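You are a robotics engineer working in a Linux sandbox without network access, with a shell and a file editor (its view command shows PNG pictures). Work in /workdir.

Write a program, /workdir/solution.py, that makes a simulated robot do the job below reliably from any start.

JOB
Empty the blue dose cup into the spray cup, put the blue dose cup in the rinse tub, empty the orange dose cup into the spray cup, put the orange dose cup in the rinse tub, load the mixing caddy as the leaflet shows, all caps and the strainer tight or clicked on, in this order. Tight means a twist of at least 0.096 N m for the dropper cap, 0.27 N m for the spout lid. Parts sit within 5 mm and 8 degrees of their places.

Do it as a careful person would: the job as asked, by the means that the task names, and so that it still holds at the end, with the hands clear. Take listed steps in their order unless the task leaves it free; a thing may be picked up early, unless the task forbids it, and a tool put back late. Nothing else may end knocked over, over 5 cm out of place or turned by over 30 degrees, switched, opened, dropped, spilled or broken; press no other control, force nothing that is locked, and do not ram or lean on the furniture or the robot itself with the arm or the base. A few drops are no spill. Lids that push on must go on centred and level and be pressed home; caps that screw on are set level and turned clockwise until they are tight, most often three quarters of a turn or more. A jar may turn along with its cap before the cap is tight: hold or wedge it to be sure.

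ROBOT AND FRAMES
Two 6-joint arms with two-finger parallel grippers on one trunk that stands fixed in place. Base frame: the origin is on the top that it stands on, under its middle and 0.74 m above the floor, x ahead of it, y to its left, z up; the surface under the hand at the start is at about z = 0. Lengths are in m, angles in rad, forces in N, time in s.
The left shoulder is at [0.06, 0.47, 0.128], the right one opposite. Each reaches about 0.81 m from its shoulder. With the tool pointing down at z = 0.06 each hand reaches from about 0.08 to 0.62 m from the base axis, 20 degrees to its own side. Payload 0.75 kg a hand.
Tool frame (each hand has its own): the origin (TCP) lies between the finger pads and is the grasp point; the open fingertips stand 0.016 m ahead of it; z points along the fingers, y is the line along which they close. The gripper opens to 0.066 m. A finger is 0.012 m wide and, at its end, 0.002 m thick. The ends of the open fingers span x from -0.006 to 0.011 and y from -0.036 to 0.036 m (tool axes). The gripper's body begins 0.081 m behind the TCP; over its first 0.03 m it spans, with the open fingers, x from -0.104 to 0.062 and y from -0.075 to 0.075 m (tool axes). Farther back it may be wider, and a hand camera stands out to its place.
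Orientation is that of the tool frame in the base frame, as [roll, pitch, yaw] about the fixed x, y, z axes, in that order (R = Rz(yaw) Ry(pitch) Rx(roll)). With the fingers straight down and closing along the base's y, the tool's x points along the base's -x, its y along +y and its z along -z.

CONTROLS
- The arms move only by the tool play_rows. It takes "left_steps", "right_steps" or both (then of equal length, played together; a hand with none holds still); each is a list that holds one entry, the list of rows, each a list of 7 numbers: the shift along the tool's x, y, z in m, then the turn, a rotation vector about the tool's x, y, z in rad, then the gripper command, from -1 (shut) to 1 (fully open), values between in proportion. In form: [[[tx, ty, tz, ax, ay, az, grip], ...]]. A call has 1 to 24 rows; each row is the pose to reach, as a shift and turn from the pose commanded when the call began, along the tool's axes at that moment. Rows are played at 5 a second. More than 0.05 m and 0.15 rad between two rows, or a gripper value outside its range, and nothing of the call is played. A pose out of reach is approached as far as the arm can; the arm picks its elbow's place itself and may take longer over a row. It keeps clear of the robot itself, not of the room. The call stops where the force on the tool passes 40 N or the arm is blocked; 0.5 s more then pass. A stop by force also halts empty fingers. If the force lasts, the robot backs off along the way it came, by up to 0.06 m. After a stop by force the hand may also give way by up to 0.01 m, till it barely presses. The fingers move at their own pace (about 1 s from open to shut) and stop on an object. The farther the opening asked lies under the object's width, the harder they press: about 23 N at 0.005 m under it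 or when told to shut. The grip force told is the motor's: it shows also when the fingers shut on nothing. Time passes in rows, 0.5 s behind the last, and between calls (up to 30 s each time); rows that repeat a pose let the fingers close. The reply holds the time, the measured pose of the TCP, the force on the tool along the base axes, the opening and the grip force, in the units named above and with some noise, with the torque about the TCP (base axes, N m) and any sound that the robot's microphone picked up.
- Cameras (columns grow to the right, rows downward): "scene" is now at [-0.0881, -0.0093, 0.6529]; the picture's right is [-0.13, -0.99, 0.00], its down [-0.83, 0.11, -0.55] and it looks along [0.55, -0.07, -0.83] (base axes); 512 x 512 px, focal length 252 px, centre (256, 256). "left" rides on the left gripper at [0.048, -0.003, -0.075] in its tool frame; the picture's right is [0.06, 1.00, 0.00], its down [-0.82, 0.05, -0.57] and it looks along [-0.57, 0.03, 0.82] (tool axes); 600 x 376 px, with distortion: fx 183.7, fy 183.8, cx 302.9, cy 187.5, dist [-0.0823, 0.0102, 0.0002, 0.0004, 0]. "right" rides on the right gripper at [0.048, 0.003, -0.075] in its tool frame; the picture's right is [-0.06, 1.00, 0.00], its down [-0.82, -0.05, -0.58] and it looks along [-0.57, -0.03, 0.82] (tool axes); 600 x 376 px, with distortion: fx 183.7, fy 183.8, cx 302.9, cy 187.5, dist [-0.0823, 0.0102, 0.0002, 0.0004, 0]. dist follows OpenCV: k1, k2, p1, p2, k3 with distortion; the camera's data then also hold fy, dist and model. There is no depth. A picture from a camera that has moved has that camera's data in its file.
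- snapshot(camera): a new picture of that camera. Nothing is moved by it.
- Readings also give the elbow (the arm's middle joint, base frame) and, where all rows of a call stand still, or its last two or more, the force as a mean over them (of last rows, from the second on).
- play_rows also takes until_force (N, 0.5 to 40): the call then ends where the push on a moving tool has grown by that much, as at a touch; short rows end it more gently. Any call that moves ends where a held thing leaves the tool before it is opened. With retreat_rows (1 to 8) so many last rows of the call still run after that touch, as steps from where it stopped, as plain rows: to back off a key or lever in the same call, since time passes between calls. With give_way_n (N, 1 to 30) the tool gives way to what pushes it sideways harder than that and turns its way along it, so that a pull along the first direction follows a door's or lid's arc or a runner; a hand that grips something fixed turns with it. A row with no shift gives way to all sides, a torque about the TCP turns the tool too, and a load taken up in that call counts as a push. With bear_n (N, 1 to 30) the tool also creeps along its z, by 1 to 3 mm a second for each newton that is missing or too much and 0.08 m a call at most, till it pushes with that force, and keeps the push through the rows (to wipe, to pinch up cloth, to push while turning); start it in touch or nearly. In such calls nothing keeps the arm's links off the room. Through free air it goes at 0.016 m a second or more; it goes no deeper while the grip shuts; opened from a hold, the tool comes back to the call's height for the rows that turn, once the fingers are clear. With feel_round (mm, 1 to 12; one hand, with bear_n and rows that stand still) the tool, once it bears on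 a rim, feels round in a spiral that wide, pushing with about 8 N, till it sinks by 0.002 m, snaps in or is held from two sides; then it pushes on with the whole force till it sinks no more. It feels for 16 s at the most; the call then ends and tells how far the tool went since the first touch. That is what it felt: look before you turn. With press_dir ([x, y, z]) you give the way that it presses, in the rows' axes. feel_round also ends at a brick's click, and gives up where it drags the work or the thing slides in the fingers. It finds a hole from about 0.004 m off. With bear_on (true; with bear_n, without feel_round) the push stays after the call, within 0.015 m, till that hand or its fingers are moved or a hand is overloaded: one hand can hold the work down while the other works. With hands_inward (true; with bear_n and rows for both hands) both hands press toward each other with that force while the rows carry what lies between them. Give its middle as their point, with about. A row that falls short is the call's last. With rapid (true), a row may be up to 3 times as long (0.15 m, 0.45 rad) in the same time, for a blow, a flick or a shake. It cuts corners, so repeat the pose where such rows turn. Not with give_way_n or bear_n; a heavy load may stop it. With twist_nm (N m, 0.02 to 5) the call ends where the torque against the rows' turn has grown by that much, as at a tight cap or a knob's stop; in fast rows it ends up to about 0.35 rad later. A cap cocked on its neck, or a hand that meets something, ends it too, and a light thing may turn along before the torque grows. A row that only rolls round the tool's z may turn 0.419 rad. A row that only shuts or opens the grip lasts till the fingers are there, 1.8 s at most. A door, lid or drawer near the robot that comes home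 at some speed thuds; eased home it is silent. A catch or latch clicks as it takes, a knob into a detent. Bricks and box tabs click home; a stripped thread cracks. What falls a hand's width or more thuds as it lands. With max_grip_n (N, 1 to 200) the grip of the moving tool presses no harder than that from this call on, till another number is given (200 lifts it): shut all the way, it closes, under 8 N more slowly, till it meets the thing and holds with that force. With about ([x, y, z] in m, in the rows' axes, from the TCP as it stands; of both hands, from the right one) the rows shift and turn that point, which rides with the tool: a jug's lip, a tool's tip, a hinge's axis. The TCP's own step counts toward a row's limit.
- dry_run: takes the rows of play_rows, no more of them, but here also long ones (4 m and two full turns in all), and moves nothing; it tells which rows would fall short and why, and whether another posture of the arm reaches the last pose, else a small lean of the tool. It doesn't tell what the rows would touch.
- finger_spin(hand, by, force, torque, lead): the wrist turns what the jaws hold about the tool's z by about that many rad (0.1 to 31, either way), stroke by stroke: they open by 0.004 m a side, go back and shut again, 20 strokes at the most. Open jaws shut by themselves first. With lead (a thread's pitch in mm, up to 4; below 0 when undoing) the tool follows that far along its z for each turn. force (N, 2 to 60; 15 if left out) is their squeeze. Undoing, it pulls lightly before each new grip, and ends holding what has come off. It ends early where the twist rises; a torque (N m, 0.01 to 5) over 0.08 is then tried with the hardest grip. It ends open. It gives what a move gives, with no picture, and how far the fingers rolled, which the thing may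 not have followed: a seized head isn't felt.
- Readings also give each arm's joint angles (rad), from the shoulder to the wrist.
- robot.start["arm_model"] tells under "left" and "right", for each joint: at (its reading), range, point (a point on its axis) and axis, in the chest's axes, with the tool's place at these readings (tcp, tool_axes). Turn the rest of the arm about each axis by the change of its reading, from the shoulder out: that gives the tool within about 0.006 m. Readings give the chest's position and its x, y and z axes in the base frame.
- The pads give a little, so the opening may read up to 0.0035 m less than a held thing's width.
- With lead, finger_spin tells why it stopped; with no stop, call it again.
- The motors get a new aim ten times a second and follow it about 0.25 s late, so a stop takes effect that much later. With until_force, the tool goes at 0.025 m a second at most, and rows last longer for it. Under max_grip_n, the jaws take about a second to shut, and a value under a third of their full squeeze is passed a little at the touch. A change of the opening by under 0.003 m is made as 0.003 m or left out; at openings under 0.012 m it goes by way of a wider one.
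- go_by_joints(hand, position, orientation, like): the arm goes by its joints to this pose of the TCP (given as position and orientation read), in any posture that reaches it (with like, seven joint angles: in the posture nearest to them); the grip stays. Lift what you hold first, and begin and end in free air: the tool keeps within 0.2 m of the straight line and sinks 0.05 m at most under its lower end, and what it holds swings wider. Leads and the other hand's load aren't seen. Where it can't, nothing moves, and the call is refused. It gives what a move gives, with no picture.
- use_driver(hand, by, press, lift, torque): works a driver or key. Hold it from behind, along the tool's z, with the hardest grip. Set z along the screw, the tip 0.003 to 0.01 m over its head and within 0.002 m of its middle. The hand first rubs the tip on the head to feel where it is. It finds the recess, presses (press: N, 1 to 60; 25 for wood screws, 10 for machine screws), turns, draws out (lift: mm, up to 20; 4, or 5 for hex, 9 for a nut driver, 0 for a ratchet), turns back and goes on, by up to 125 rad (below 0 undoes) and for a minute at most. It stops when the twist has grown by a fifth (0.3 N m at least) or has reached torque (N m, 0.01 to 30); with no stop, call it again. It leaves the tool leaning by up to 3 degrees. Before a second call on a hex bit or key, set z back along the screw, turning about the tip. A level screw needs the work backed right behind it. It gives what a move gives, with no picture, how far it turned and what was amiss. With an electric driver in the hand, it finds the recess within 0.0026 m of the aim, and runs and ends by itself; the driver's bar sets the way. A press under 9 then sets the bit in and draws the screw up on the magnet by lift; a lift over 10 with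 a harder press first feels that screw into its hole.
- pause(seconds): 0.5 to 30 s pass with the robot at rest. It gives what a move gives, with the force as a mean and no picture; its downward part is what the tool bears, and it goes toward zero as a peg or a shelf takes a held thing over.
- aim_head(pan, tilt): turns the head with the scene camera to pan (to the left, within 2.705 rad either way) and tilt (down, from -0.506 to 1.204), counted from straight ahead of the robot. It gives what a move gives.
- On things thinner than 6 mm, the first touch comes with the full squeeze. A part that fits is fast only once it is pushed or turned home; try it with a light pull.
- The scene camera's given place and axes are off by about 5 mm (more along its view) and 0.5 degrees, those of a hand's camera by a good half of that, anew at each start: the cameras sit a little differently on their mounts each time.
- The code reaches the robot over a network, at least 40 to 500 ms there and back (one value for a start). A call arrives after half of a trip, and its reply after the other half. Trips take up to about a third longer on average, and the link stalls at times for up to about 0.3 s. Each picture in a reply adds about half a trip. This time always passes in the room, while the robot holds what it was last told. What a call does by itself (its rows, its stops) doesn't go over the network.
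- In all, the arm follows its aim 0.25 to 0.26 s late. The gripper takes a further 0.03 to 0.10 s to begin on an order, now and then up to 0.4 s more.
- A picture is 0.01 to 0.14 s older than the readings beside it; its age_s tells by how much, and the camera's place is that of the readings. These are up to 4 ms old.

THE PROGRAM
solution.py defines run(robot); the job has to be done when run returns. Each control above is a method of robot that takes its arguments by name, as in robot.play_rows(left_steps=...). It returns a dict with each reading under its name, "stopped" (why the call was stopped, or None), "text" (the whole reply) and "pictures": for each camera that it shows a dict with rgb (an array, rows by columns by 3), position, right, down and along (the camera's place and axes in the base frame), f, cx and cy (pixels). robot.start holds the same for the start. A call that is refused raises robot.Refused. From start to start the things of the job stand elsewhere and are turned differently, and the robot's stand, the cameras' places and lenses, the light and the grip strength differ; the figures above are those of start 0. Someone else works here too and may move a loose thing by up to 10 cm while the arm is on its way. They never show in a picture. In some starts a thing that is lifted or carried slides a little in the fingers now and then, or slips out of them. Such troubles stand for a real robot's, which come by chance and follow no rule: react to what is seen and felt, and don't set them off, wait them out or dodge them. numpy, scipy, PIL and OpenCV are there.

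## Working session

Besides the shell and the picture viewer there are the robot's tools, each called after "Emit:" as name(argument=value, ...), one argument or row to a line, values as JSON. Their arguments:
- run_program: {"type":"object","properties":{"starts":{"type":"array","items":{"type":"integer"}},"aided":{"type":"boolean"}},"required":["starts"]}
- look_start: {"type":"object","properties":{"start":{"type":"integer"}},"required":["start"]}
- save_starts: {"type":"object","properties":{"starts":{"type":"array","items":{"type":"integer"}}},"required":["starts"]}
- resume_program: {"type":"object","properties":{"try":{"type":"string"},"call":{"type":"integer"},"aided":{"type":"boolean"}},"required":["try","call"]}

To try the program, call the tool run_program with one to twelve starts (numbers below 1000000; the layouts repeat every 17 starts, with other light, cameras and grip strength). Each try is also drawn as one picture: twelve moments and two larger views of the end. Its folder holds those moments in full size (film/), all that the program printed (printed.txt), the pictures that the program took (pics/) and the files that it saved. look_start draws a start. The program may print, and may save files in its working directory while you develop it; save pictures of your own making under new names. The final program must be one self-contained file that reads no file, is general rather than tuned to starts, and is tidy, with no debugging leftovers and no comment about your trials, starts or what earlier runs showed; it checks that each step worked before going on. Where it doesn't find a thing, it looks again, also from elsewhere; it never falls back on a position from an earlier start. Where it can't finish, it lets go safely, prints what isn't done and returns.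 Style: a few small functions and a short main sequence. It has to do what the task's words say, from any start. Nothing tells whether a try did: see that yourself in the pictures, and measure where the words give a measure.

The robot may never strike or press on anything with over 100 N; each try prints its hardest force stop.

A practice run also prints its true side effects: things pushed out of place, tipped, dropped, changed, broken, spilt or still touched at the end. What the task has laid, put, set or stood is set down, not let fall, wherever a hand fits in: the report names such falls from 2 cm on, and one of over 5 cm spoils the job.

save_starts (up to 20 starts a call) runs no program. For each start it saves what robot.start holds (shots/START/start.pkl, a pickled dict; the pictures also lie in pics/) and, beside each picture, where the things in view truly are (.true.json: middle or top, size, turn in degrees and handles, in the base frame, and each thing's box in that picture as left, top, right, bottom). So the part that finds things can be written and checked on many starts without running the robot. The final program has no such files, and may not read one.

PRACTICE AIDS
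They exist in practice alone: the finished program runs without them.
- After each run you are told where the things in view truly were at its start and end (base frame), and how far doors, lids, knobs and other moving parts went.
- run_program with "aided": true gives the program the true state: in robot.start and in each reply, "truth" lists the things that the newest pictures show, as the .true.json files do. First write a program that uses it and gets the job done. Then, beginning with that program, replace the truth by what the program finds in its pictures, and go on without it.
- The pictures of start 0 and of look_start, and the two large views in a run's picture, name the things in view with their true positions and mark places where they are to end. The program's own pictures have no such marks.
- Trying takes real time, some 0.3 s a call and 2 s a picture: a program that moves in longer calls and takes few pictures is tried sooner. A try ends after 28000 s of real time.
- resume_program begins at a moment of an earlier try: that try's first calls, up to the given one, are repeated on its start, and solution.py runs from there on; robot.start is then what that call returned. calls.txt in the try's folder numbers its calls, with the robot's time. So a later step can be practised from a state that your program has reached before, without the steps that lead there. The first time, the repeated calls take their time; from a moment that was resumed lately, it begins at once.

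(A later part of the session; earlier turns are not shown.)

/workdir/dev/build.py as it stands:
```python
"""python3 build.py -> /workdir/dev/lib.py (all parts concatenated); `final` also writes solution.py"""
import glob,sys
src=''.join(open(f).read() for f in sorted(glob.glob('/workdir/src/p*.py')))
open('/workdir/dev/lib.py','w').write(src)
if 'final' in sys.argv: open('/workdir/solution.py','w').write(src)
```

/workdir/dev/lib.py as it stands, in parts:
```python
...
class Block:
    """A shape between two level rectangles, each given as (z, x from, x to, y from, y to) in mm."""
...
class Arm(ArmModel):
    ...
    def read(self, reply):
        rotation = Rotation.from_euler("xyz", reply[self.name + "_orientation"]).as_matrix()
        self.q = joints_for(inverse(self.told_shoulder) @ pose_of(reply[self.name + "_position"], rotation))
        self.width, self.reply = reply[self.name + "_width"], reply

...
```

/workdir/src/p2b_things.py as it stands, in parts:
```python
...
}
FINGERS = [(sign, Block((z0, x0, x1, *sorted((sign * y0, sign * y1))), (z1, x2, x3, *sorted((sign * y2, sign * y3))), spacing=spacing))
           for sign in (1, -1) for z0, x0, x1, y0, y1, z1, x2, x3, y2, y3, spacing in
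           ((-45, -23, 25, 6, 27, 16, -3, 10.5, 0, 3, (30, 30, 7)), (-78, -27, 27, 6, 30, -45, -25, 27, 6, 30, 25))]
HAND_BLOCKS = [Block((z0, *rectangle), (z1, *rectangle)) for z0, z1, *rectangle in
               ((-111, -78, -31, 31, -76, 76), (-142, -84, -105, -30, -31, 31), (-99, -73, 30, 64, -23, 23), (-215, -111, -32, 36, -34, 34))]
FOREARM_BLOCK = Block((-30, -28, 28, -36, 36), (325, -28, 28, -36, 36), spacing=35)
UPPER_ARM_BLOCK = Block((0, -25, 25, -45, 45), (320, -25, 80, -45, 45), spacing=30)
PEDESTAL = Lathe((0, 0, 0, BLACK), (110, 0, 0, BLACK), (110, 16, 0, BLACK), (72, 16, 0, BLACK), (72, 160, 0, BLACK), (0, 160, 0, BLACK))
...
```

```bash
cd /workdir; cat src/p4_world.py
```

```text
# ---------------------------------------------------------------- what is believed about robot and things

class Belief:
    """Mean and covariance of all unknown errors."""

    def __init__(self):
        self.mean, self.covariance = np.zeros(0), np.zeros((0, 0))

    def add(self, spreads):
        slot = np.arange(len(spreads)) + len(self.mean)
        self.mean, self.covariance = np.pad(self.mean, (0, len(slot))), np.pad(self.covariance, (0, len(slot)))
        self.loosen(slot, np.diag(np.square(spreads)))
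        return slot

    def fade(self, slot, share):
        self.mean[slot] *= share
        self.covariance[slot] *= share
        self.covariance[:, slot] *= share

    def loosen(self, slot, covariance):
        self.covariance[np.ix_(slot, slot)] += covariance

    def saved(self):
        return self.mean.copy(), self.covariance.copy()

    def restore(self, saved):
        self.mean, self.covariance = saved[0].copy(), saved[1].copy()

    def twists(self, slot, pose_for):
        """How a pose that depends on a slot's errors moves with each error, in the base frame."""
        poses = pose_for(self.mean[slot] + 1e-6 * np.eye(len(slot) + 1, len(slot)))
        twists = np.zeros((6, len(self.mean)))
        twists[:, slot] = adjoint(poses[-1]) @ gap(poses[-1], poses[:-1]).T / 1e-6
        return twists


def spread(across, height, tilt, yaw):
    return np.array([across, across, height, tilt, tilt, yaw])


class Head:
    """The scene camera."""

    def __init__(self, belief):
        self.belief, self.name, self.gain = belief, "scene", np.ones(3, np.float32)
        self.slot = belief.add(spread(5 * MM, 8 * MM, 0.5 * DEG, 0.5 * DEG))

    def setting(self, told_pose):
        return told_pose

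    def camera_at(self, told_pose, errors=None):
        return told_pose @ nudge(self.belief.mean[self.slot] if errors is None else errors)

    def forget_posture(self):
        """The head stays as it is."""


class ArmModel:
    """Where an arm truly is at given joint readings."""

    BASE, OFFSETS, SAG, REST, MOUNT = (slice(i, i + 6) for i in range(0, 30, 6))
    REST_SPREAD = spread(0.5 * MM, 0.5 * MM, 0.002, 0.002)

    def __init__(self, belief, name):
        self.belief, self.name, self.gain = belief, name, np.ones(3, np.float32)
        self.slot = belief.add(np.r_[spread(5 * MM, 4 * MM, 0.005, 0.005), [0.03] * 6, [0.008] * 6,
                                     self.REST_SPREAD, spread(3 * MM, 3 * MM, 0.006, 0.006)])
        self.told_shoulder, self.mount = shift(*SHOULDERS[name]), camera_mount(name)
        self.q, self.seen_at, self.width = np.zeros(6), np.zeros(6), OPENING

    def setting(self, told_camera):
        return joints_for(inverse(self.told_shoulder) @ told_camera @ inverse(self.mount))

    def links_at(self, q, errors=None):
        errors = self.belief.mean[self.slot] if errors is None else errors
        shoulder = self.told_shoulder @ nudge(errors[..., self.BASE])
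        q = q + errors[..., self.OFFSETS] + errors[..., self.SAG] * gravity_loads(q)
        elbow, _, tool = link_poses(q)
        return shoulder @ turn(Z, q[..., 0]) @ turn(Y, q[..., 1]), shoulder @ elbow, shoulder @ tool @ nudge(errors[..., self.REST])

    def tool_at(self, q, errors=None):
        return self.links_at(q, errors)[2]

    def camera_at(self, q, errors=None):
        errors = self.belief.mean[self.slot] if errors is None else errors
        return self.tool_at(q, errors) @ self.mount @ nudge(errors[..., self.MOUNT])

    def joints_to(self, tool):
        """The readings at which the tool truly has a pose."""
        errors = self.belief.mean[self.slot]
        q = joints_for(inverse(self.told_shoulder @ nudge(errors[self.BASE])) @ tool @ inverse(nudge(errors[self.REST])))
        q = q - errors[self.OFFSETS]
        return q - errors[self.SAG] * gravity_loads(q)

    @property
    def tool(self):
        return self.tool_at(self.q)

    def bodies(self, q=None, width=None):
        """Shapes and poses of fingers, hand and links."""
        upper_arm, forearm, tool = self.links_at(self.q if q is None else q)
        half = (self.width if width is None else width) / 2
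        return ([(shape, tool @ shift(y=sign * half)) for sign, shape in FINGERS] + [(shape, tool) for shape in HAND_BLOCKS]
                + [(FOREARM_BLOCK, forearm), (UPPER_ARM_BLOCK, upper_arm)])

    def forget_posture(self):
        """What the model left unexplained in one posture holds less in another."""
        share = np.exp(-0.03 - norm(self.q - self.seen_at) / 0.7)
        self.belief.fade(self.slot[self.REST], share)
        self.belief.loosen(self.slot[self.REST], np.diag((1 - share ** 2) * self.REST_SPREAD ** 2))
        self.seen_at = self.q


class Thing:
    """A shape with its pose: in the base frame, or in the tool frame of the arm that holds it."""

    def __init__(self, belief, name, shape):
        self.belief, self.name, self.shape = belief, name, shape
        self.slot = belief.add(np.r_[np.zeros(6), 4 * MM])
        self.anchor, self.holder, self.known, self.seated = np.eye(4), None, False, False

    @property
    def local_pose(self):
        return self.anchor @ nudge(self.belief.mean[self.slot[:6]])

    @property
    def pose(self):
        return self.holder.tool @ self.local_pose if self.holder else self.local_pose

    @property
    def middle(self):
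        return carry(self.pose, self.shape.middle[None])[0]

    def put(self, pose, spreads, holder=None):
        self.anchor, self.holder, self.known = inverse(holder.tool) @ pose if holder else pose, holder, True
        self.belief.fade(self.slot[:6], 0)
        self.loosen(spreads)

    def loosen(self, spreads):
        """Adds doubt along and about the base's axes, at the thing's middle; if held, the tool's axes, at the TCP."""
        steps = adjoint(inverse(self.local_pose) @ (np.eye(4) if self.holder else shift(*self.middle))) * spreads
        steps[5] *= self.name in FLATS
        self.belief.loosen(self.slot[:6], steps @ steps.T)

    def twists(self):
        """How its pose, and the level of a liquid in it, move with each error."""
        twists = np.zeros((7, len(self.belief.mean)))
        if self.holder:
            twists[:6] = self.belief.twists(self.holder.slot, lambda errors: self.holder.tool_at(self.holder.q, errors))
        twists[:6, self.slot[:6]], twists[6, self.slot[6]] = adjoint(self.pose), 1
        return twists

    def placed(self, outline):
        """Outline points in the base frame, with a liquid's surface level."""
        pose, points = self.pose, outline["point"].copy()
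        rise = self.belief.mean[self.slot[6]] - points[:, :2] @ pose[2, :2] / max(pose[2, 2], 0.5)
        points[:, 2] += outline["liquid"] * rise
        return carry(pose, points)


class World:
    """All things, and the ways to correct and find them in pictures."""

    def __init__(self, belief, arms):
        self.belief, self.arms, self.head = belief, arms, Head(belief)
        self.unseen_height = 0.17
        self.things = {name: Thing(belief, name, shape) for name, shape in {**FLATS, **PARTS}.items()}

    def __getitem__(self, name):
        return self.things[name]

    def known(self, names=None):
        return [thing for name, thing in self.things.items() if thing.known and (names is None or name in names)]

    def bodies(self, without=()):
        return FIXTURES + [(thing.shape, thing.pose) for thing in self.known() if thing not in without]

    def view(self, camera, picture):
        bodies = [body for arm in self.arms for body in arm.bodies()[:len(FINGERS) if arm is camera else None]]
        return View(camera, picture, bodies)

    def visible_outline(self, view, thing):
        pose = thing.pose
        outline = thing.shape.outline(carry(inverse(pose), view.eye[None])[0])
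        outline = outline[view.project(carry(pose, outline["point"]))[1]]
        outline = outline[~hidden(view.eye, carry(pose, outline["point"]), [(thing.shape, pose)], -0.5 * MM)]
        return outline[~hidden(view.eye, thing.placed(outline), view.robot_bodies + self.bodies([thing]), 1.5 * MM)]

    def measure(self, view, thing, outline, camera_twists, zoom, blur):
        """Finds the edges near a thing's outline, and how they would move with its pose against the camera."""
        points, rotation = thing.placed(outline), thing.pose[:3, :3]
        pixels = view.project(points)[0]
        slopes = np.stack([view.project(points + 1e-5 * axis)[0] - pixels for axis in np.eye(3)], -1) / 1e-5
        tangents, outward = ((slopes @ (outline[field] @ rotation.T)[..., None])[..., 0] for field in ("tangent", "outward"))
        normals = unit(tangents)[:, ::-1] * (1, -1)
        normals *= np.where((normals * outward).sum(-1, keepdims=True) < 0, -1, 1)
        pulls = (normals[:, None] @ slopes)[:, 0]
        rows = np.c_[pulls, np.cross(points, pulls), outline["liquid"] * (pulls @ rotation[:, 2])]
        twists = thing.twists() - np.pad(camera_twists, ((0, 1), (0, 0)))
        frame = np.pad(adjoint(shift(*thing.middle)), (0, 1))
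        floor = frame @ np.diag(np.r_[spread(blur, blur, *[0.1 * MM / thing.shape.reach + 2 * blur] * 2), 0] ** 2) @ frame.T
        doubt = np.sqrt(np.abs(((rows @ (twists @ self.belief.covariance @ twists.T + floor)) * rows).sum(-1)))
        reach = np.maximum(np.minimum(1.5 + 2.5 * doubt, 28) * zoom, 2)
        return Sighting(rows, twists, floor, reach, *find_edges(view, outline, pixels, normals, reach))

    def rough_fit(self, view, things, slot):
        """The errors in a slot, drawn from the belief, that make things resemble a picture best."""
        random, covariance = np.random.default_rng(0), self.belief.covariance[np.ix_(slot, slot)]
        twists = {thing: (thing.twists()[:6] - view.twists())[:, slot] for thing in things}
        leaders = np.zeros((30, len(slot)))
        for scatter in (1, 0.4, 0.2, 0.1):
            draws = leaders + scatter * random.multivariate_normal(0 * leaders[0], covariance, (22, len(leaders)), check_valid="ignore")
            draws = draws.reshape(-1, len(slot))
            ratings = sum(resemblance(view, thing.shape, nudge(draws @ twist.T) @ thing.pose) for thing, twist in twists.items())
            leaders = draws[np.argsort(-ratings)[np.arange(30) // 3]]
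        return self.belief.mean[slot] + leaders[0]

    def correct(self, view, things, keep_robot=False, vague_slot=None):
        """Fits the belief to the outlines of things in a picture; gives for each the share that was found."""
        belief, prior, zoom, settled = self.belief, self.belief.mean.copy(), 1.0, 0
        view.refresh()
        if vague_slot is not None:
            belief.mean[vague_slot], zoom = self.rough_fit(view, things, vague_slot), 0.4
            view.refresh()
        camera_twists, blur = (0 * view.twists(), 1.2 * MM) if keep_robot else (view.twists(), 0.15 * MM)
        for round_number in range(12):
            if round_number % 2 == 0:
                outlines = {thing: self.visible_outline(view, thing) for thing in things}
            sightings = {thing: self.measure(view, thing, outline, camera_twists, zoom, blur)
                         for thing, outline in outlines.items() if len(outline) >= 10}
            if not sightings:
                belief.mean = prior
                return {}
            start = belief.mean.copy()
            for sharpness in (0.4, 1, 1):
                parts = [sighting.evidence(belief.mean - start, start - prior, sharpness) for sighting in sightings.values()]
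                information, pull = (sum(part) for part in zip(*parts))
                covariance = np.linalg.solve(np.eye(len(prior)) + belief.covariance @ information, belief.covariance)
                belief.mean = prior + covariance @ pull
            view.refresh()
            zoom *= 0.62
            settled += all(sighting.reach.max() <= 2 for sighting in sightings.values())
            if settled == 2:
                break
        belief.covariance = (covariance + covariance.T) / 2
        return {thing: sighting.found_share() for thing, sighting in sightings.items() if len(sighting.offsets) >= 16}

    def follow_up(self, thing, view):
        """Tries whether a thing that a picture does not confirm has shifted a little; gives the share found then."""
        before, share = self.belief.saved(), self.correct(view, [thing], keep_robot=True).get(thing, 0)
        self.belief.restore(before)
        thing.loosen(np.array([3 * MM, MM, 5 * MM, DEG, 8 * DEG, DEG]) if thing.holder else self.resting_spread(thing, thing.pose, 4 * MM))
        better = self.correct(view, [thing]).get(thing, 0)
        if better > max(share + 0.2, 0.55):
            return better
        self.belief.restore(before)
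        view.refresh()
        return share

    def floor_under(self, points, without=()):
        """Height of what a thing would stand on at these places."""
        floor = np.zeros(points.shape[:-1])
        for flat in self.known(FLOOR_HEIGHTS):
            if flat not in without:
                local = carry(inverse(flat.pose), points)[..., :2]
                floor = np.maximum(floor, FLOOR_HEIGHTS[flat.name] * (np.abs(local) < flat.shape.corners[0, 2, :2]).all(-1))
        return floor

    def resting(self, thing, spots, lying):
        """Poses of a thing that stands or lies with its middle over spots, given as x, y and heading."""
        poses = shift(spots[:, 0], spots[:, 1]) @ turn(Z, spots[:, 2])
        if thing.name in FLATS:
            return poses
        poses = poses @ turn(Y, lying * np.pi / 2) @ shift(*-thing.shape.middle)
        poses[:, 2, 3] += self.floor_under(spots) + np.where(lying, thing.shape.radius, thing.shape.height / 2)
        return poses

    def rate(self, thing, poses, views):
        """How well the pictures that should show it agree with a thing at each pose."""
        shape, others = thing.shape, self.bodies([thing])
        middles = carry(poses, shape.opaque.middle[None] if thing.name in PARTS else UP[None] * shape.height)[:, 0]
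        total, weights = np.zeros(len(poses)), np.zeros(len(poses))
        for view in views:
            seen = np.nonzero(view.project(middles)[1])[0]
            if thing.name in PARTS:
                seen = seen[~hidden(view.eye, middles[seen], view.robot_bodies + others, 0)]
            if len(seen):
                weight = np.clip(view.focal[0] * shape.reach / norm(middles[seen] - view.eye) / 12, 0, 1)
                total[seen] += weight * resemblance(view, shape, poses[seen])
                weights[seen] += weight
        return total / (weights + 0.05 * len(views))

    def likely_spots(self, thing, views, low, high, lying):
        """Places between two corners where the pictures show one of the thing's colours and nothing else stands."""
        shape = thing.shape.opaque
        step = np.clip(shape.reach / 5, 3 * MM, 7 * MM)
        spots = grid(np.arange(low[0], high[0], step), np.arange(low[1], high[1], step), [0])
        middles = carry(self.resting(thing, spots, lying), shape.middle[None])[:, 0]
        hits, looks = np.zeros(len(spots)), np.zeros(len(spots))
        for view in views:
            shades, inside = view.shades_at(middles)
            hits, looks = hits + colour_table()[shades, np.unique(shape.colours)[:, None]].max(0) * inside, looks + inside
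        chosen = hits > 0.25 * looks
        if thing.name in PARTS:
            chosen[chosen] = clearance(middles[chosen], self.bodies([thing])) > 0.6 * min(shape.radius, shape.height / 2)
        return spots[chosen]

    def search(self, thing, views, low=TABLE_LOW, high=TABLE_HIGH):
        """The resting pose between two corners that fits the pictures best, and its rating."""
        random, best = np.random.default_rng(0), (None, 0.0)
        for lying, headings in WAYS_TO_REST.get(thing.name, STANDING_OR_LYING):
            spots = self.likely_spots(thing, views, low, high, lying)
            spots = (spots[:, None] + np.outer(headings, UP)).reshape(-1, 3)
            if not len(spots):
                continue
            spots = spots[random.permutation(len(spots))[:20000]]
            for scatter in (1, 0.6, 0.3, 0):
                poses = self.resting(thing, spots, lying)
                ratings = self.rate(thing, poses, views)
                leaders = spots[np.argsort(-ratings)[:int(3 + 27 * scatter)]]
                jitter = scatter * random.normal(size=(20, len(leaders), 3)) * (3 * MM, 3 * MM, 3 * MM / thing.shape.reach)
                spots = np.concatenate([leaders, (leaders + jitter).reshape(-1, 3)])
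            if ratings.max() - 0.04 * lying > best[1]:
                best = poses[ratings.argmax()], ratings.max() - 0.04 * lying
        return best

    def locate(self, things, views, least=0.3, low=TABLE_LOW, high=TABLE_HIGH):
        """Finds things anew; the clearest takes its place first, and those who wanted the same place search again."""
        for thing in things:
            thing.known = False
        finds = {thing: self.search(thing, views, low, high) for thing in things}
        while finds:
            thing = max(finds, key=lambda candidate: finds[candidate][1])
            pose, rating = finds.pop(thing)
            if rating < least:
                return
            thing.put(pose, self.resting_spread(thing, pose, (3 if len(views) > 2 else 6) * MM))
            for view in sorted(views, key=lambda view: norm(view.eye - thing.middle))[:8][::-1]:
                self.correct(view, [thing], keep_robot=True)
            for rival, (pose, _) in finds.items():
                if pose is not None and clearance(carry(pose, rival.shape.skin), [(thing.shape, thing.pose)]).min() < -2 * MM:
                    finds[rival] = self.search(rival, views, low, high)

    def resting_spread(self, thing, pose, across):
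        """The doubt about a resting pose: little in height and tilt, unless it lies or may lean on a board's edge."""
        if thing.name in FLATS:
            return spread(across, 0.05 * MM, 0.0005, across / thing.shape.reach)
        floors = self.floor_under(pose[:3, 3] + (thing.shape.radius + 4 * MM) * circle(16))
        if tilt_of(pose) < 45 * DEG and np.ptp(floors) == 0:
            return spread(across, 0.2 * MM, 0.2 * DEG, 0)
        return spread(across, 3 * MM, min(6 * MM / thing.shape.reach, 12 * DEG), across / thing.shape.reach)


@dataclass
class Sighting:
    """The edges found near one thing's outline in one picture."""
    rows: np.ndarray
    twists: np.ndarray
    floor: np.ndarray
    reach: np.ndarray
    offsets: np.ndarray
    sureness: np.ndarray

    def evidence(self, since_search, before_search, sharpness):
        """Information matrix and vector; edges far from the present fit count little."""
        scale = self.reach / 4
        misfit = sharpness * (self.offsets - self.rows @ (self.twists @ since_search)) / scale
        weighted = self.rows.T * self.sureness / (1 + misfit ** 2) / scale ** 2
        information = weighted @ self.rows
        soften = np.linalg.inv(np.eye(7) + information @ self.floor)
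        pull = weighted @ self.offsets + information @ self.twists @ before_search
        return self.twists.T @ soften @ information @ self.twists, self.twists.T @ soften @ pull

    def found_share(self):
        return np.mean((np.abs(self.offsets) < 1) & (self.sureness > 0.08))


def clearance(points, bodies):
    """Distance from points to the nearest of the bodies, up to 4 cm."""
    flat = points.reshape(-1, 3)
    distance = np.full(len(flat), 0.04)
    for shape, pose in bodies:
        near = np.nonzero(norm(flat - (pose[:3, :3] @ shape.middle + pose[:3, 3])) < shape.reach + 0.04)[0]
        distance[near] = np.minimum(distance[near], shape.distance(carry(inverse(pose), flat[near])))
    return distance.reshape(points.shape[:-1])
```

```bash
cd /workdir; cat src/p5_motion.py src/p6_looking.py
```

```text
# ---------------------------------------------------------------- moving an arm

STIFFNESS = np.array([43, 265, 227, 10, 37, 10])
HOME = np.array([0, -0.45, 1.65, 0, 1.9, 0])


def subdivided(waypoints, pace):
    """The joint waypoints after the first, with more between them so that the tool steps no farther than the pace."""
    steps = []
    for start, end in zip(waypoints[:-1], waypoints[1:]):
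        tools = link_poses(np.linspace(start, end, 9))[2]
        ways = gap(tools[:-1], tools[1:])
        count = 8 * max(norm(ways[:, :3]).max(), norm(ways[:, 3:]).max() / 3, np.abs(end - start).max() / 50) / pace
        steps.append(np.linspace(start, end, int(count) + 2)[1:])
    return np.concatenate(steps)


def straight(start, end, spacing=0.01):
    """Poses on the straight way from one pose to another, the first left out."""
    way = gap(start, end)
    count = int(max(norm(way[:3]), norm(way[3:]) / 8) / spacing) + 1
    return start @ nudge(np.linspace(0, 1, count + 1)[1:, None] * way)


class Arm(ArmModel):
    """Drives an arm so that it comes to rest where it should, in spite of its joints' friction."""

    def __init__(self, robot, belief, name):
        super().__init__(belief, name)
        self.robot, self.opening, self.learned = robot, OPENING, np.zeros((2, 6))
        self.read(robot.start)
        self.command = None

    def read(self, reply):
        rotation = Rotation.from_euler("xyz", reply[self.name + "_orientation"]).as_matrix()
        self.q = joints_for(inverse(self.told_shoulder) @ pose_of(reply[self.name + "_position"], rotation))
        self.width, self.reply = reply[self.name + "_width"], reply

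    def told_tool(self, q):
        return self.told_shoulder @ link_poses(q)[2]

    def take_command(self):
        """Makes the robot's commanded pose known again by commanding the pose that the arm has."""
        self.command, tool = self.q, self.told_tool(self.q)
        self.read(self.robot.go_by_joints(hand=self.name, position=tool[:3, 3].tolist(),
                                          orientation=Rotation.from_matrix(tool[:3, :3]).as_euler("xyz").tolist()))

    def send(self, commands, **options):
        """Plays joint commands as rows; false if the robot stopped on the way."""
        commands = subdivided([self.command, *commands], 0.044)
        for first in range(0, len(commands), 24):
            batch = commands[first:first + 24]
            rows = np.c_[gap(self.told_tool(self.command), self.told_tool(batch)), np.full(len(batch), 2 * self.opening / OPENING - 1)]
            self.read(self.robot.play_rows(**{self.name + "_steps": [rows.tolist()]}, **options))
            self.command = batch[-1]
            if self.reply["stopped"] or "out of reach" in self.reply["text"]:
                self.take_command()
                return False
        return True

    def lead(self, q, way):
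        """How far a command has to lie beyond each joint to move it down (-1), to hold it (0) or to move it up (1)."""
        shoulder = max(0.030 * np.sin(q[1] + q[2]) + 0.036 * np.sin(q[1] + UPPER_BEND), 0.008)
        sag = np.array([0, -0.001 - shoulder / 2, -0.006, 0, 0, 0]) + self.learned[0]
        friction = np.array([0.0035, shoulder / 2 - 0.001, 0.012, 0.003, 0.005, 0.004]) + self.learned[1]
        return sag + way * friction

    def jacobian(self):
        """Shift and turn of the TCP, in the base's axes, for each joint."""
        tools = self.told_tool(self.q + 1e-6 * np.eye(7, 6))
        return np.kron(np.eye(2), tools[-1, :3, :3]) @ gap(tools[-1], tools[:-1]).T / 1e-6

    def follow(self, waypoints, pace=0.035, free=True, push=None, **options):
        """Goes through joint waypoints. In free air it learns the friction; in touch it can keep pushing with a force."""
        bias = 0 if push is None else self.jacobian()[:3].T @ push / STIFFNESS
        least = np.array([0.5, 0.7, 0.7, 1, 1, 2]) * (0.001 if push is None else 0.004)
        way, previous, commands = np.zeros(6), self.q, []
        for q in subdivided([self.q, *waypoints], pace):
            moves = np.abs(q - previous) > least
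            way, previous = np.where(moves, np.sign(q - previous), way), np.where(moves, q, previous)
            commands.append(q + self.lead(q, way) + bias)
        arrived = self.send(commands + commands[-1:] * 2 + [q + self.lead(q, 0) + bias], **options)
        if arrived and free and push is None:
            self.learned = np.clip(self.learned + np.array([0.45 * way ** 2, 0.2 * way]) * (q - self.q), [[-0.04], [-0.003]], [[0.04], [0.004]])
        return arrived

    def glide(self, tool, pace=0.02, **options):
        """Moves the tool on a straight line."""
        path = self.joints_to(straight(self.tool, tool, min(pace, 0.01)))
        if (limit_room(path) < -0.05).any():
            raise Trouble(f"the {self.name} arm cannot reach there")
        return self.follow(path, pace, **options)

    def settle(self, tool, tolerance, point=(0, 0, 0), pace=0.02):
        """Goes straight to a pose and corrects until a point of the tool is near enough to where it should be; height counts half."""
        for _ in range(6):
            if not self.glide(tool, pace):
                raise Trouble(f"the {self.name} arm met something")
            miss = carry(self.tool, np.array([point])) - carry(tool, np.array([point]))
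            if norm(miss[0] * (1, 1, 0.5)) < tolerance and norm(gap(tool, self.tool)[3:]) < 15 * tolerance:
                break

    def set_fingers(self, opening, force=200):
        self.opening = np.clip(opening, 0, OPENING)
        self.send([self.command] * 4, max_grip_n=force)


def limit_room(q):
    """How far joints stay inside their limits."""
    return np.minimum(q - JOINTS_LOW, JOINTS_HIGH - q).min(-1)


def room(world, arm, q, width=None, load=None, without=()):
    """For each set of joint readings, the gap between the arm, with a load (thing, pose in the tool), and all else."""
    bodies = arm.bodies(q, width)[:-1]
    points = [carry(pose, shape.skin) for shape, pose in bodies]
    padding = [np.full(len(shape.skin), 0 if i < len(FINGERS) else 5 * MM) for i, (shape, _) in enumerate(bodies)]
    without = [*without, *(thing for thing in world.known() if thing.holder is arm)]
    if load:
        points.append(carry(arm.tool_at(q) @ load[1], load[0].shape.skin))
        padding.append(np.zeros(len(load[0].shape.skin)))
        without.append(load[0])
    points = np.concatenate(points, -2)
    other_arm = [body for other in world.arms if other is not arm for body in other.bodies()]
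    gaps = np.minimum(clearance(points, world.bodies(without) + other_arm), points[..., 2] - world.unseen_height)
    return (np.minimum(gaps, TABLE_HIGH[0] - points[..., 0]) - np.concatenate(padding)).min(-1)


def effort(start, end):
    return norm((end - start) * (1, 1, 0.8, 0.4, 0.4, 0.2))


def plan_path(world, arm, goal, load=None, upright=False):
    """Joint waypoints to a goal that keep clear of everything, and keep a load upright if asked."""
    if limit_room(goal) < -0.05:
        raise Trouble(f"the {arm.name} arm cannot reach there")
    margin = np.clip(room(world, arm, np.array([arm.q, goal]), load=load) - 2 * MM, -0.01, 0.02)

    def clear(waypoints):
        path = subdivided([arm.q, *waypoints], 0.02)
        tools = arm.tool_at(path)
        if upright and tilt_of(tools @ load[1]).max() > 22 * DEG:
            return False
        from_ends = norm(tools[:, None, :3, 3] - [arm.tool[:3, 3], tools[-1, :3, 3]])
        needed = np.minimum((margin + 0.2 * np.maximum(from_ends - 0.01, 0)).min(-1), 0.02)
        return all((room(world, arm, path[first::4], load=load) >= needed[first::4]).all() for first in range(min(4, len(path))))

    if clear([goal]):
        return [goal]
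    routes = [[*route, goal] for route in detours(arm, goal, upright) if limit_room(np.array(route)).min() > -0.05]
    routes.sort(key=lambda route: effort(np.array([arm.q, *route[:-1]]), np.array(route)).sum())
    for route in routes[:150]:
        if clear(route):
            return route
    raise Trouble(f"no clear way for the {arm.name} arm")


def detours(arm, goal, upright):
    """Ways round: up from the start, over a place nearer to the arm or higher, and down to the goal."""
    random, (start, end) = np.random.default_rng(0), arm.tool_at(np.array([arm.q, goal]))
    for _ in range(300):
        first, last = (arm.joints_to(shift(z=random.uniform(0, 0.16)) @ tool) for tool in (start, end))
        middle = arm.tool_at((first + last) / 2)
        if upright:
            swing = Rotation.from_matrix(middle[:3, :3] @ start[:3, :3].T).as_euler("zyx")[0]
            middle = pose_of(middle[:3, 3], (turn(Z, swing) @ start)[:3, :3])
        middle[:3, 3] += random.normal(size=3) * (0.05, 0.05, 0.04) + (0, 0, 0.04)
        route = [q for q in (first, arm.joints_to(middle), last) if random.random() < 0.7]
        yield route or [HOME]


def travel(world, arm, goal, upright=False):
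    """Moves an arm by its joints to a goal, round all that stands in the way."""
    load = next(((thing, thing.local_pose) for thing in world.known() if thing.holder is arm), None)
    if not arm.follow(plan_path(world, arm, goal, load, upright), 0.022 if load else 0.035):
        raise Trouble(f"the {arm.name} arm met something")


def viewpoint(world, arm, target, distance, earlier=()):
    """Joint readings from which the hand's camera sees a point, if possible unlike the earlier ones."""
    tilt, heading, roll = grid(np.array([5, 20, 35, 50, 62]) * DEG, np.arange(0, 360, 30) * DEG, np.arange(0, 360, 45) * DEG).T
    tools = shift(*target) @ turn(Z, heading) @ turn(Y, np.pi - tilt) @ turn(Z, roll) @ shift(-0.02, 0, -distance)
    q = arm.joints_to(tools)
    q = q[(limit_room(q) > 0.05) & (np.abs(q[:, 3]) < 1.7) & (np.abs(q[:, 5]) < 2.3)]
    cost = effort(arm.q, q)
    if len(earlier):
        cost -= 2 * norm(q[:, None] - np.array(earlier)).min(-1).clip(0, 1.5)
    bodies = [(shape, pose) for shape, pose in world.bodies() if shape.distance(carry(inverse(pose), target[None])) > 0.01]
    for candidate in q[np.argsort(cost)]:
        if not hidden(arm.camera_at(candidate)[:3, 3], target[None], bodies, 0.01)[0] and room(world, arm, candidate) > 0.025:
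            return candidate
    raise Trouble(f"the {arm.name} arm finds no place to look from")


# ---------------------------------------------------------------- looking

FOUND_SHARE = 0.4


class Cell:
    """The robot with what it believes."""

    def __init__(self, robot):
        belief = Belief()
        self.robot, self.arms = robot, [Arm(robot, belief, name) for name in SHOULDERS]
        self.world, self.views = World(belief, self.arms), []
        for arm in self.arms:
            arm.take_command()

    def other(self, arm):
        return self.arms[arm is self.arms[0]]

    def picture(self, camera):
        view = self.world.view(camera, self.robot.snapshot(camera=camera.name)["pictures"][camera.name])
        if camera in self.arms:
            camera.q = view.setting
        self.views = self.views[-39:] + [view]
        return view

    def look(self, camera, vague=False):
        """Takes a picture and corrects the belief with it; gives for each thing the share of its outline that was found."""
        world = self.world
        camera.forget_posture()
        view, before = self.picture(camera), world.belief.saved()
        shares = world.correct(view, world.known(), vague_slot=camera.slot if vague else None)
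        strays = [thing for thing, share in shares.items() if share < FOUND_SHARE and thing.name != "leaflet"]
        if strays and not vague:
            world.belief.restore(before)
            shares = world.correct(view, [thing for thing in world.known() if thing not in strays])
            shares.update({thing: world.follow_up(thing, view) for thing in strays})
        return shares

    def look_at(self, arm, target, distance, earlier=(), vague=False):
        travel(self.world, arm, viewpoint(self.world, arm, np.asarray(target), distance, earlier))
        return self.look(arm, vague)

    def rest(self, arm):
        travel(self.world, arm, HOME)


def find_furniture(cell):
    """Finds caddy, boards and tub in the scene picture: the cups' board is left of the caddy, the bottles' right of it."""
    world, view = cell.world, cell.picture(cell.world.head)
    for name in FLOOR_HEIGHTS:
        low, high = TABLE_LOW.copy(), TABLE_HIGH.copy()
        if name.endswith("board"):
            (low if name == "cup board" else high)[Y] = world["caddy"].middle[Y]
        pose, rating = world.search(world[name], [view], low, high)
        if rating > 0.35:
            world[name].put(pose, world.resting_spread(world[name], pose, 8 * MM))
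    world.correct(view, world.known())
    for flat in world.known():
        flat.loosen(world.resting_spread(flat, flat.pose, 4 * MM))
    return view


def survey(cell):
    """Looks over the whole table with both hands, which also shows the errors of arms and cameras, and finds all things."""
    world = cell.world
    for arm in cell.arms:
        arm.follow([HOME])
    overview = find_furniture(cell)
    for arm, side in zip(cell.arms, (1, -1)):
        postures = []
        for x, y, distance in ((0.33, 0.06, 0.28), (0.48, 0.25, 0.27), (0.33, 0.38, 0.25), (0.15, 0.2, 0.25),
                               (0.2, 0.02, 0.25), (0.42, 0.05, 0.26), (0.33, 0.05, 0.3), (0.35, 0.25, 0.33)):
            cell.look_at(arm, (x, y * side, 0), distance, postures, vague=len(postures) < 3)
            postures.append(arm.q)
        cell.rest(arm)
    world.correct(overview, world.known())
    for view in cell.views:
        view.refresh()
    world.locate([world["leaflet"]], cell.views, low=world["caddy"].middle[:2] + (0.08, -0.4))
    world.locate([world[name] for name in PARTS], cell.views)
    world.unseen_height = 0


def inspect(cell, thing):
    """Looks at a loose thing closely from two sides and decides anew how it rests."""
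    world, postures = cell.world, []
    arm = cell.arms[int(thing.middle[Y] < 0)]
    for _ in range(2):
        cell.look_at(arm, thing.middle, 0.07 + 1.2 * thing.shape.reach, postures)
        postures.append(arm.q)
    world.locate([thing], cell.views[-2:], low=thing.middle[:2] - 0.025, high=thing.middle[:2] + 0.025)
    return arm
```

```bash
cd /workdir; cat src/p7_handling.py src/p8_closing.py; cat dev/dv.py dev/lay.py dev/c2.py dev/h1.py
```

```text
# ---------------------------------------------------------------- picking and placing

PAD_MIDDLE = 2.5 * MM
AZIMUTHS = turn(Z, np.arange(0, 360, 10) * DEG)


@dataclass
class Grip:
    """Fingers across a round thing: the held point of its axis lies at a depth ahead of the TCP, the tool leans on the axis."""
    height: float
    depth: float
    lean: float
    width: float
    force: float
    cost: float

    @property
    def pose(self):
        return shift(z=self.height) @ turn(Y, np.pi + self.lean) @ shift(-PAD_MIDDLE * min(abs(self.lean) / 0.5, 1), 0, -self.depth)

    @property
    def opening(self):
        return min(self.width + 18 * MM, OPENING)


def grips(name, height, depth, leans, force=200, cost=0.0):
    shape = PARTS[name]
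    width = 2 * np.interp(height * MM, shape.z, shape.r)
    return [Grip(height * MM, depth * MM, lean * DEG, width, force, cost + abs(lean - leans[0]) / 40) for lean in leans]


def cap_grips(name, height):
    return grips(name, height - 8, 8, (0, 12, -12)) + grips(name, height - 6.5, 10, (30, -30, 45, -45, 60, -60), cost=1)


def bottle_grips(name, height, waist):
    return grips(name, height - 8, 8, (0, 15, -15, 30, -30)) + grips(name, waist, 2, (50, -50, 65, -65, 40, -40), cost=1.5)


GRIPS = {
    "reducer": bottle_grips("reducer", 148, 92), "gloss": bottle_grips("gloss", 118, 72), "paint": bottle_grips("paint", 97, 58),
    **{name: cap_grips(name, 19) for name in ("orange cap", "blue cap", "black cap")},
    "dust cap": cap_grips("dust cap", 28),
    "spout lid": grips("spout lid", 28, 11, (0, 12, -12, 25, -25)),
    "spray cup": grips("spray cup", 68, 4, (0, 15, -15, 30, -30, 45, -45), force=14),
    "strainer": grips("strainer", 18.5, 12, (45, -45, 55, -55, 35, -35, 0)),
    **{name: grips(name, 29, 6, (40, 30, -40, -30, -55, 15, 0), force=7) for name in ("blue dose cup", "orange dose cup")},
}


@dataclass
class Seat:
    """Where a thing belongs: a pose on another thing, or on the table, and how far it goes in after the first touch."""
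    base: Thing
    offset: np.ndarray
    depth: float = 0.0

    @property
    def pose(self):
        return self.base.pose @ self.offset if self.base else self.offset


def posture_cost(q):
    """Low where the joints are far from their limits and the wrist is not wound up; endless beyond the limits."""
    spare = limit_room(q)
    return np.where(spare > 0, 0.25 * q[..., 3] ** 2 + 0.06 * q[..., 5] ** 2 + 2 * np.maximum(0.45 - spare, 0), np.inf)


def holding_costs(world, arm, thing, pose, grip, seat=None):
    """For each azimuth, how awkward it is to hold a thing at a pose, to back off from it and to lift it."""
    tools = pose @ AZIMUTHS @ grip.pose
    rise = shift(z=0.02 + (seat.depth if seat else 0))
    q = arm.joints_to(np.array([tools, tools @ shift(z=-0.05), rise @ tools]))
    costs = posture_cost(q[0]) + np.where(limit_room(q[1:]).min(0) > -0.05, 0, np.inf)
    lever = norm((pose[:3, 2] * (grip.height - thing.shape.height / 2))[:2])
    costs += np.where((tilt_of(tools) > 100 * DEG) & (lever < 0.04), 8 * tools[:, 2, 1] ** 2, np.inf)
    fine = np.isfinite(costs)
    if fine.any():
        gaps = room(world, arm, q[:, fine], grip.opening, without=[thing]) - [[0], [4 * MM], [2 * MM]]
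        costs[fine] += np.where(gaps.min(0) > 0.5 * MM, 0.4 / np.maximum(gaps.min(0) / MM, 0.5) ** 0.5, np.inf)
    return costs


def best_holds(world, thing, pose, seat=None):
    """The cost and the best pose of the tool on a thing, for each arm and grip."""
    holds = {}
    for arm in world.arms:
        for number, grip in enumerate(GRIPS[thing.name]):
            costs = holding_costs(world, arm, thing, pose, grip, seat)
            holds[arm, number] = costs.min() + grip.cost / 2, AZIMUTHS[costs.argmin()] @ grip.pose
    return holds


def plan_move(world, thing, seat):
    """The arm and grip that take a thing from where it is to a seat."""
    picks, places = best_holds(world, thing, thing.pose), best_holds(world, thing, seat.pose, seat)
    arm, number = min(picks, key=lambda key: picks[key][0] + places[key][0])
    if np.isfinite(picks[arm, number][0] + places[arm, number][0]):
        return arm, GRIPS[thing.name][number], picks[arm, number][1]
    return None


def confirm(cell, arm, thing):
    """Looks from where the hand is and makes sure that a thing is where it was believed to be."""
    before = thing.middle
    if cell.look(arm).get(thing, 0) < FOUND_SHARE or norm(thing.middle - before) > 0.012:
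        raise Trouble(f"the {thing.name} is not where it was")


def pick(cell, arm, thing, grip, hold):
    """Goes in on a thing while looking, grips it and lifts it."""
    world = cell.world
    arm.opening = grip.opening
    travel(world, arm, arm.joints_to(thing.pose @ hold @ shift(z=-0.05)))
    confirm(cell, arm, thing)
    arm.settle(thing.pose @ hold @ shift(z=-0.02 - (grip.depth < 5 * MM) * 0.01), 1.5 * MM)
    confirm(cell, arm, thing)
    arm.settle(thing.pose @ hold, 0.8 * MM)
    close_on(arm, thing, grip)
    arm.glide(shift(z=0.02) @ arm.tool)
    confirm(cell, arm, thing)


def close_on(arm, thing, grip):
    """Shuts the fingers, which centres a thing between them."""
    local = inverse(arm.tool) @ thing.pose
    arm.set_fingers(0, grip.force)
    if not -6 * MM < arm.width - grip.width < 3 * MM:
        raise Trouble(f"the fingers did not get the {thing.name}")
    point = carry(local, UP[None] * grip.height)[0] * (1, 0, 1)
    centred = along(point, local[:3, 2] * (1, 0, 1), local[:3, 0]) @ shift(z=-grip.height)
    thing.put(arm.tool @ centred, np.array([1.5 * MM, 0.4 * MM, 1.5 * MM, 0.6 * DEG, 3 * DEG, 0.6 * DEG]), arm)
    arm.grip = grip


def let_go(arm, thing, spreads):
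    thing.put(thing.pose, spreads)
    arm.set_fingers(arm.grip.opening)


def turned_seat(world, arm, thing, seat):
    """The seat, spun about its axis so that the arm gets the held thing there best."""
    spins = AZIMUTHS @ arm.grip.pose @ thing.local_pose
    costs = holding_costs(world, arm, thing, seat.pose, arm.grip, seat)
    if not np.isfinite(costs.min()):
        raise Trouble(f"the {arm.name} arm cannot bring the {thing.name} to its place")
    costs += 0.15 * effort(arm.q, arm.joints_to(seat.pose @ AZIMUTHS @ arm.grip.pose))
    return Seat(seat.base, seat.offset @ along(np.zeros(3), UP, spins[costs.argmin(), :3, 0]), seat.depth)


def tool_for(thing, seat, height):
    """The tool's pose at which the held thing is at a height over its seat."""
    return seat.pose @ shift(z=height) @ inverse(thing.local_pose)


# ---------------------------------------------------------------- screwing and clicking

def side_grips(name, heights):
    return [grip for height in heights for grip in grips(name, height, 8, (60, 50, 70, 80, -60, -70, -80, -90))]


def twist_grips(name, height, depth):
    return grips(name, height, depth, (0, 10, -10, 20, -20, 30, -30)) + grips(name, height + 1, 10, (45, -45, 55, -55), cost=1)


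SIDE_GRIPS = {"reducer": side_grips("reducer", (55, 80, 105)), "gloss": side_grips("gloss", (45, 62, 80)),
              "paint": side_grips("paint", (38, 48, 60)), "spray cup": side_grips("spray cup", (38, 47, 56))}
TWIST_GRIPS = {**{name: twist_grips(name, 12, 8) for name in ("orange cap", "blue cap", "black cap")},
               "spout lid": twist_grips("spout lid", 7, 9)}


@dataclass
class Hold:
    """An arm with a grip at one or more azimuths of a thing, in the order of a clockwise turn."""
    arm: Arm
    grip: Grip
    poses: np.ndarray


def longest_run(fine):
    """The longest row of fine azimuths, clockwise."""
    runs = np.split(np.arange(2 * len(fine)), np.nonzero(~np.tile(fine, 2))[0])
    return max((run[fine[run % len(fine)]] for run in runs), key=len)[::-1] % len(fine)


def twist_choices(world, arm, jar, cap):
    """For each grip on a cap: joint readings at all azimuths, which of them are possible, and the arm's surface there."""
    for grip in TWIST_GRIPS[cap.name]:
        opening, q = min(grip.width + 10 * MM, OPENING), arm.joints_to(cap.pose @ AZIMUTHS @ grip.pose)
        fine = limit_room(q) > 0
        if fine.sum() > 2:
            fine[fine] = room(world, arm, q[fine], opening, without=[jar, cap]) > 1.5 * MM
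            yield grip, fine, np.concatenate([carry(pose, shape.skin) for shape, pose in arm.bodies(q, opening)[:-1]], -2)


def side_holds(world, arm, jar, cap):
    """The least awkward ways to hold a jar by its side, a few for each grip."""
    for grip in SIDE_GRIPS[jar.name]:
        tools = jar.pose @ AZIMUTHS @ grip.pose
        q = arm.joints_to(np.array([tools, tools @ shift(z=-0.04)]))
        fine = np.nonzero((limit_room(q) > 0).all(0))[0]
        if len(fine):
            fine = fine[room(world, arm, q[:, fine], grip.opening, without=[jar, cap]).min(0) > 1.5 * MM]
        for azimuth in fine[np.argsort(posture_cost(q[0, fine]))][:5:2]:
            yield Hold(arm, grip, AZIMUTHS[azimuth] @ grip.pose), q[0, azimuth]


def plan_twist(world, jar, cap):
    """One arm's hold on a jar and the other's on its cap that leave room for long strokes."""
    best = (-np.inf, None, None)
    for twister, holder in (world.arms, world.arms[::-1]):
        choices = list(twist_choices(world, twister, jar, cap))
        for hold, q in side_holds(world, holder, jar, cap):
            bodies = holder.bodies(q, hold.grip.width)[:-1]
            for grip, fine, skin in choices:
                costs = grip.cost + posture_cost(q) / 2
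                if 2 * np.log(np.clip(len(longest_run(fine)), 1, 16)) - costs <= best[0]:
                    continue
                gaps = np.zeros(len(fine))
                gaps[fine] = clearance(skin[fine], bodies).min(-1)
                for margin, bonus in ((25 * MM, 0), (15 * MM, -0.7), (7 * MM, -2)):
                    run = longest_run(gaps > margin)[:16]
                    score = 2 * np.log(len(run)) - costs + bonus if len(run) > 2 else -np.inf
                    if score > best[0]:
                        best = score, hold, Hold(twister, grip, AZIMUTHS[run] @ grip.pose)
    return best
# dev helpers on top of lib
import pickle,json,time,sys
sys.path.insert(0,'/workdir/dev')
import lib
from lib import *
np.set_printoptions(precision=4,suppress=True,linewidth=200)
def tile(ims,n,path):
    h,w=max(i.shape[0] for i in ims),max(i.shape[1] for i in ims); W=np.zeros((h*((len(ims)+n-1)//n),w*n,3),np.uint8)
    for j,im in enumerate(ims): W[j//n*h:j//n*h+im.shape[0],j%n*w:j%n*w+im.shape[1]]=im
    cv2.imwrite(path,W[...,::-1])
def readq(arm,r):
    arm.q=JOINT_SIGNS[arm.name]*np.array(r[arm.name+'_joint angles'])[[0,1,3,4,5,6]]; arm.width=r[arm.name+'_width']
def new_world():
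    b=Belief(); arms=[ArmModel(b,n) for n in('left','right')]; return World(b,arms)
def overlay(w,view,s=1,robot=False,crop=None):
    A=np.array([[s,0,(s-1)/2],[0,s,(s-1)/2]],float); size=(int(view.rgb.shape[1]*s),int(view.rgb.shape[0]*s))
    if crop is not None:
        c=view.project(crop[0])[0]; s=crop[2]/(2*crop[1]*view.focal[0]/norm(crop[0]-view.eye)); A=np.array([[s,0,crop[2]/2-s*c[0]],[0,s,crop[2]/2-s*c[1]]]); size=(crop[2],crop[2])
    im=cv2.warpAffine(view.rgb,A,size,flags=cv2.INTER_CUBIC)
    def dots(P,c):
        uv,ok=view.project(P)
        for u in (uv[ok]@A[:,:2].T+A[:,2]).round().astype(int):
            if 0<=u[0]<size[0] and 0<=u[1]<size[1]: im[u[1]:u[1]+1+(s>2.5),u[0]:u[0]+1+(s>2.5)]=c
    for t in w.known(): dots(t.placed(w.visible_outline(view,t)),(255,0,255))
    if robot:
        for sh,p in view.robot_bodies+FIXTURES: dots(carry(p,sh.skin),(255,255,0))
    return im
def truth_name(t):
    n=t['name'].replace(' dropper','').replace('paint strainer','strainer').replace('mixing ','').replace(' inside','')
    if n=='dropper cap': n={29:'orange cap',27:'blue cap',25:'black cap'}[round(t['size'][0]*1000)]
    return n
def truths(s):
    T={}
    for c in('scene','left','right'):
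        for t in json.load(open(f'/workdir/shots/{s%17}/pics/000_{c}.true.json'))['things']: T.setdefault(truth_name(t),t)
    return T
# ideal worlds from the true start files
from dv import *
def ideal(s):
    T=truths(s); w=new_world(); w.unseen_height=0
    for a in w.arms: a.q=HOME.copy()
    c=T['caddy']; cp=shift(*c['centre'][:2])@turn(Z,np.radians(c['yaw']+90)); z6=np.zeros(6)
    w['caddy'].put(cp,z6); w['leaflet'].put(cp@shift(.19),z6)
    for n,dy in(('cup board',.25),('bottle board',-.24)):
        w[n].put(shift(*T[n]['centre'][:2])@turn(Z,np.radians(T[n]['yaw']+90)) if n in T else cp@shift(0,dy),z6)
    if 'rinse tub' in T: w['rinse tub'].put(shift(*T['rinse tub']['top'][:2])@turn(Z,np.radians(T['rinse tub']['yaw']+90)),z6)
    for n in PARTS:
        if n in T:
            t=T[n]; w[n].put(shift(*t['centre'])@turn(Z,np.radians(t['yaw']))@turn(Y,np.radians(t['tilt']))@shift(*-PARTS[n].middle),z6)
    return w
def hole(w,n):
    x,y,r,f=HOLES[n]; return Seat(w['caddy'],shift(x,y,f),.032-f)
from lay import *
CAPS={'reducer':'orange cap','gloss':'blue cap','paint':'black cap','spray cup':'spout lid'}
for s in range(17)[int(sys.argv[1])::2]:
    w=ideal(s); t0=time.time(); z6=np.zeros(6); out=[]
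    for n in('blue dose cup','orange dose cup'): w[n].known=False
    for n in('reducer','gloss','paint'): w[n].put(hole(w,n).pose,z6)
    for n in ('paint','gloss','reducer','spray cup'):
        w[n].put(hole(w,n).pose,z6); w[CAPS[n]].put(w[n].pose@shift(z=w[n].shape.height-(.012 if n!='spray cup' else .009)),z6)
        sc,h,t=plan_twist(w,w[n],w[CAPS[n]])
        if h is None: out.append('NONE'); continue
        q=t.arm.joints_to(w[CAPS[n]].pose@t.poses); P=np.concatenate([carry(p,sh.skin) for sh,p in t.arm.bodies(q,t.grip.width+.01)[:-1]],-2)
        gp=clearance(P,h.arm.bodies(h.arm.joints_to(w[n].pose@h.poses),h.grip.width)[:-1]).min()
        out.append(f'{t.arm.name[0]} {len(t.poses)*10-10:3d}° l{t.grip.lean/DEG:3.0f} h{h.grip.lean/DEG:3.0f}/{h.grip.height*1000:3.0f} g{gp*1000:2.0f}')
    print(f'{s:2d}',w['caddy'].pose[:2,3].round(2),' | '.join(out),round(time.time()-t0),flush=True)
from dv import *
out=pickle.load(open('../runs/014_start0/hand.pkl','rb')); ims=[]
for i,(v,T,B) in enumerate(out):
    e=carry(inverse(T),v.eye[None])[0]; print(e)
    ax=0 if abs(e[1])>abs(e[0]) else 1; S=2.4
    u,z=np.meshgrid(np.arange(-130,130,1/S),np.arange(-190,30,1/S)); P=np.zeros(u.shape+(3,)); P[...,ax]=u/1000; P[...,2]=z/1000
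    px,_=v.project(carry(T,P.reshape(-1,3))); im=cv2.remap(v.rgb,px.reshape(u.shape+(2,)).astype(np.float32),None,cv2.INTER_CUBIC)
    im=(255*(im/255.)**.55).astype(np.uint8)
    def f(p): 
        p=e+(p-e)*(e[1-ax]/(e[1-ax]-p[1-ax])); return (int((p[ax]*1000+130)*S),int((p[2]*1000+190)*S))
    for sh,p in B[:-2]:
        C=carry(inverse(T)@p,sh.corners.reshape(-1,3))
        for a,b in [(k,(k+1)%4) for k in range(4)]+[(4+k,4+(k+1)%4) for k in range(4)]+[(k,k+4) for k in range(4)]: cv2.line(im,f(C[a]),f(C[b]),(255,0,255),1)
    for g in range(-120,130,20): cv2.putText(im,str(g),(int((g+130)*S)-8,im.shape[0]-8),0,.33,(255,0,0)); im[-5:,int((g+130)*S)]=(255,0,0)
    for g in range(-180,30,20): cv2.putText(im,str(g),(6,int((g+190)*S)+3),0,.33,(255,0,0)); im[int((g+190)*S),:5]=(255,0,0)
    ims.append(im)
tile(ims,2,'/tmp/h.png')
```

```bash
cd /workdir; python3 - <<'E'
import re
s=open('src/p2b_things.py').read()
a=s.index('FINGERS = ['); b=s.index('FOREARM_BLOCK =')
s=s[:a]+'''FINGERS = [(sign, Block((z0, x0, x1, *sorted((sign * y0, sign * y1))), (z1, x2, x3, *sorted((sign * y2, sign * y3))), spacing=spacing))
           for sign in (1, -1) for z0, x0, x1, y0, y1, z1, x2, x3, y2, y3, spacing in
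           ((-45, -23, 25, 6, 27, 16, -3, 10.5, 0, 3, (30, 30, 7)), (-78, -24, 24, 6, 28, -45, -23, 25, 6, 27, 25))]
HAND_BLOCKS = [Block((z0, x0, x1, -half, half), (z1, x2, x3, -half, half)) for z0, x0, x1, z1, x2, x3, half in
               ((-97, -28, 28, -77, -28, 28, 75), (-133, -80, -25, -113, -111, -25, 22), (-113, -111, -70, -94, -104, -96, 22),
                (-93, 28, 63, -72, 28, 63, 12), (-130, -37, 20, -97, -37, 20, 20), (-215, -32, 36, -130, -36, 38, 36))]
'''+s[b:]
open('src/p2b_things.py','w').write(s)
E
cd dev; export OMP_NUM_THREADS=1; python3 build.py; python3 - <<'E'
s=open('h1.py').read()
s=s.replace("for sh,p in B[:-2]:","B2=[(sh,p) for (_,sh),(_,p) in zip(FINGERS,B)]+[(sh,T) for sh in HAND_BLOCKS]\n    for sh,p in B2:")
open('h1.py','w').write(s)
E
python3 h1.py; cat e7.py
```

```text
[ 0.0052  0.2788 -0.1081]
[ 0.2793 -0.0006 -0.106 ]
[-0.0055 -0.2775 -0.1135]
[-0.2787  0.0026 -0.1054]
from tr import *
@guarded
def run(robot):
    G['old']=1; G['ov']=False
    cell=begin(robot,'008_start0/ck_survey.pkl'); w=cell.world
    L,Rr=cell.arms; out=[]
    T=shift(.3,-.16,.2)@turn(Y,np.pi)
    # left camera level with the right hand, looking along -y
    best=None
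    for roll in (0,np.pi/2,np.pi,-np.pi/2):
        for ti in (70,80,90,100):
            tool=shift(.3,-.16,.29)@turn(Z,-np.pi/2)@turn(Y,np.pi-ti*DEG)@turn(Z,roll)@shift(-.02,0,-.2); q=L.joints_to(tool)
            c=L.camera_at(q)[:3,3]; e=abs(c[0]-.3)+abs(c[2]-.29)+(posture_cost(q))*.01
            if best is None or e<best[0]: best=e,q
    travel(w,Rr,Rr.joints_to(T)); travel(w,L,best[1]); cell.look(L)
    for a,op in ((0,.066),(np.pi/2,.066),(np.pi,.03),(-np.pi/2,.03)):
        Rr.opening=op; q=Rr.joints_to(T@turn(Z,a)); Rr.follow([q]); v=cell.picture(L); out.append((v,Rr.tool,Rr.bodies()))
    for v,_,_ in out: v.camera=None
    pickle.dump(out,open('hand.pkl','wb'))
```

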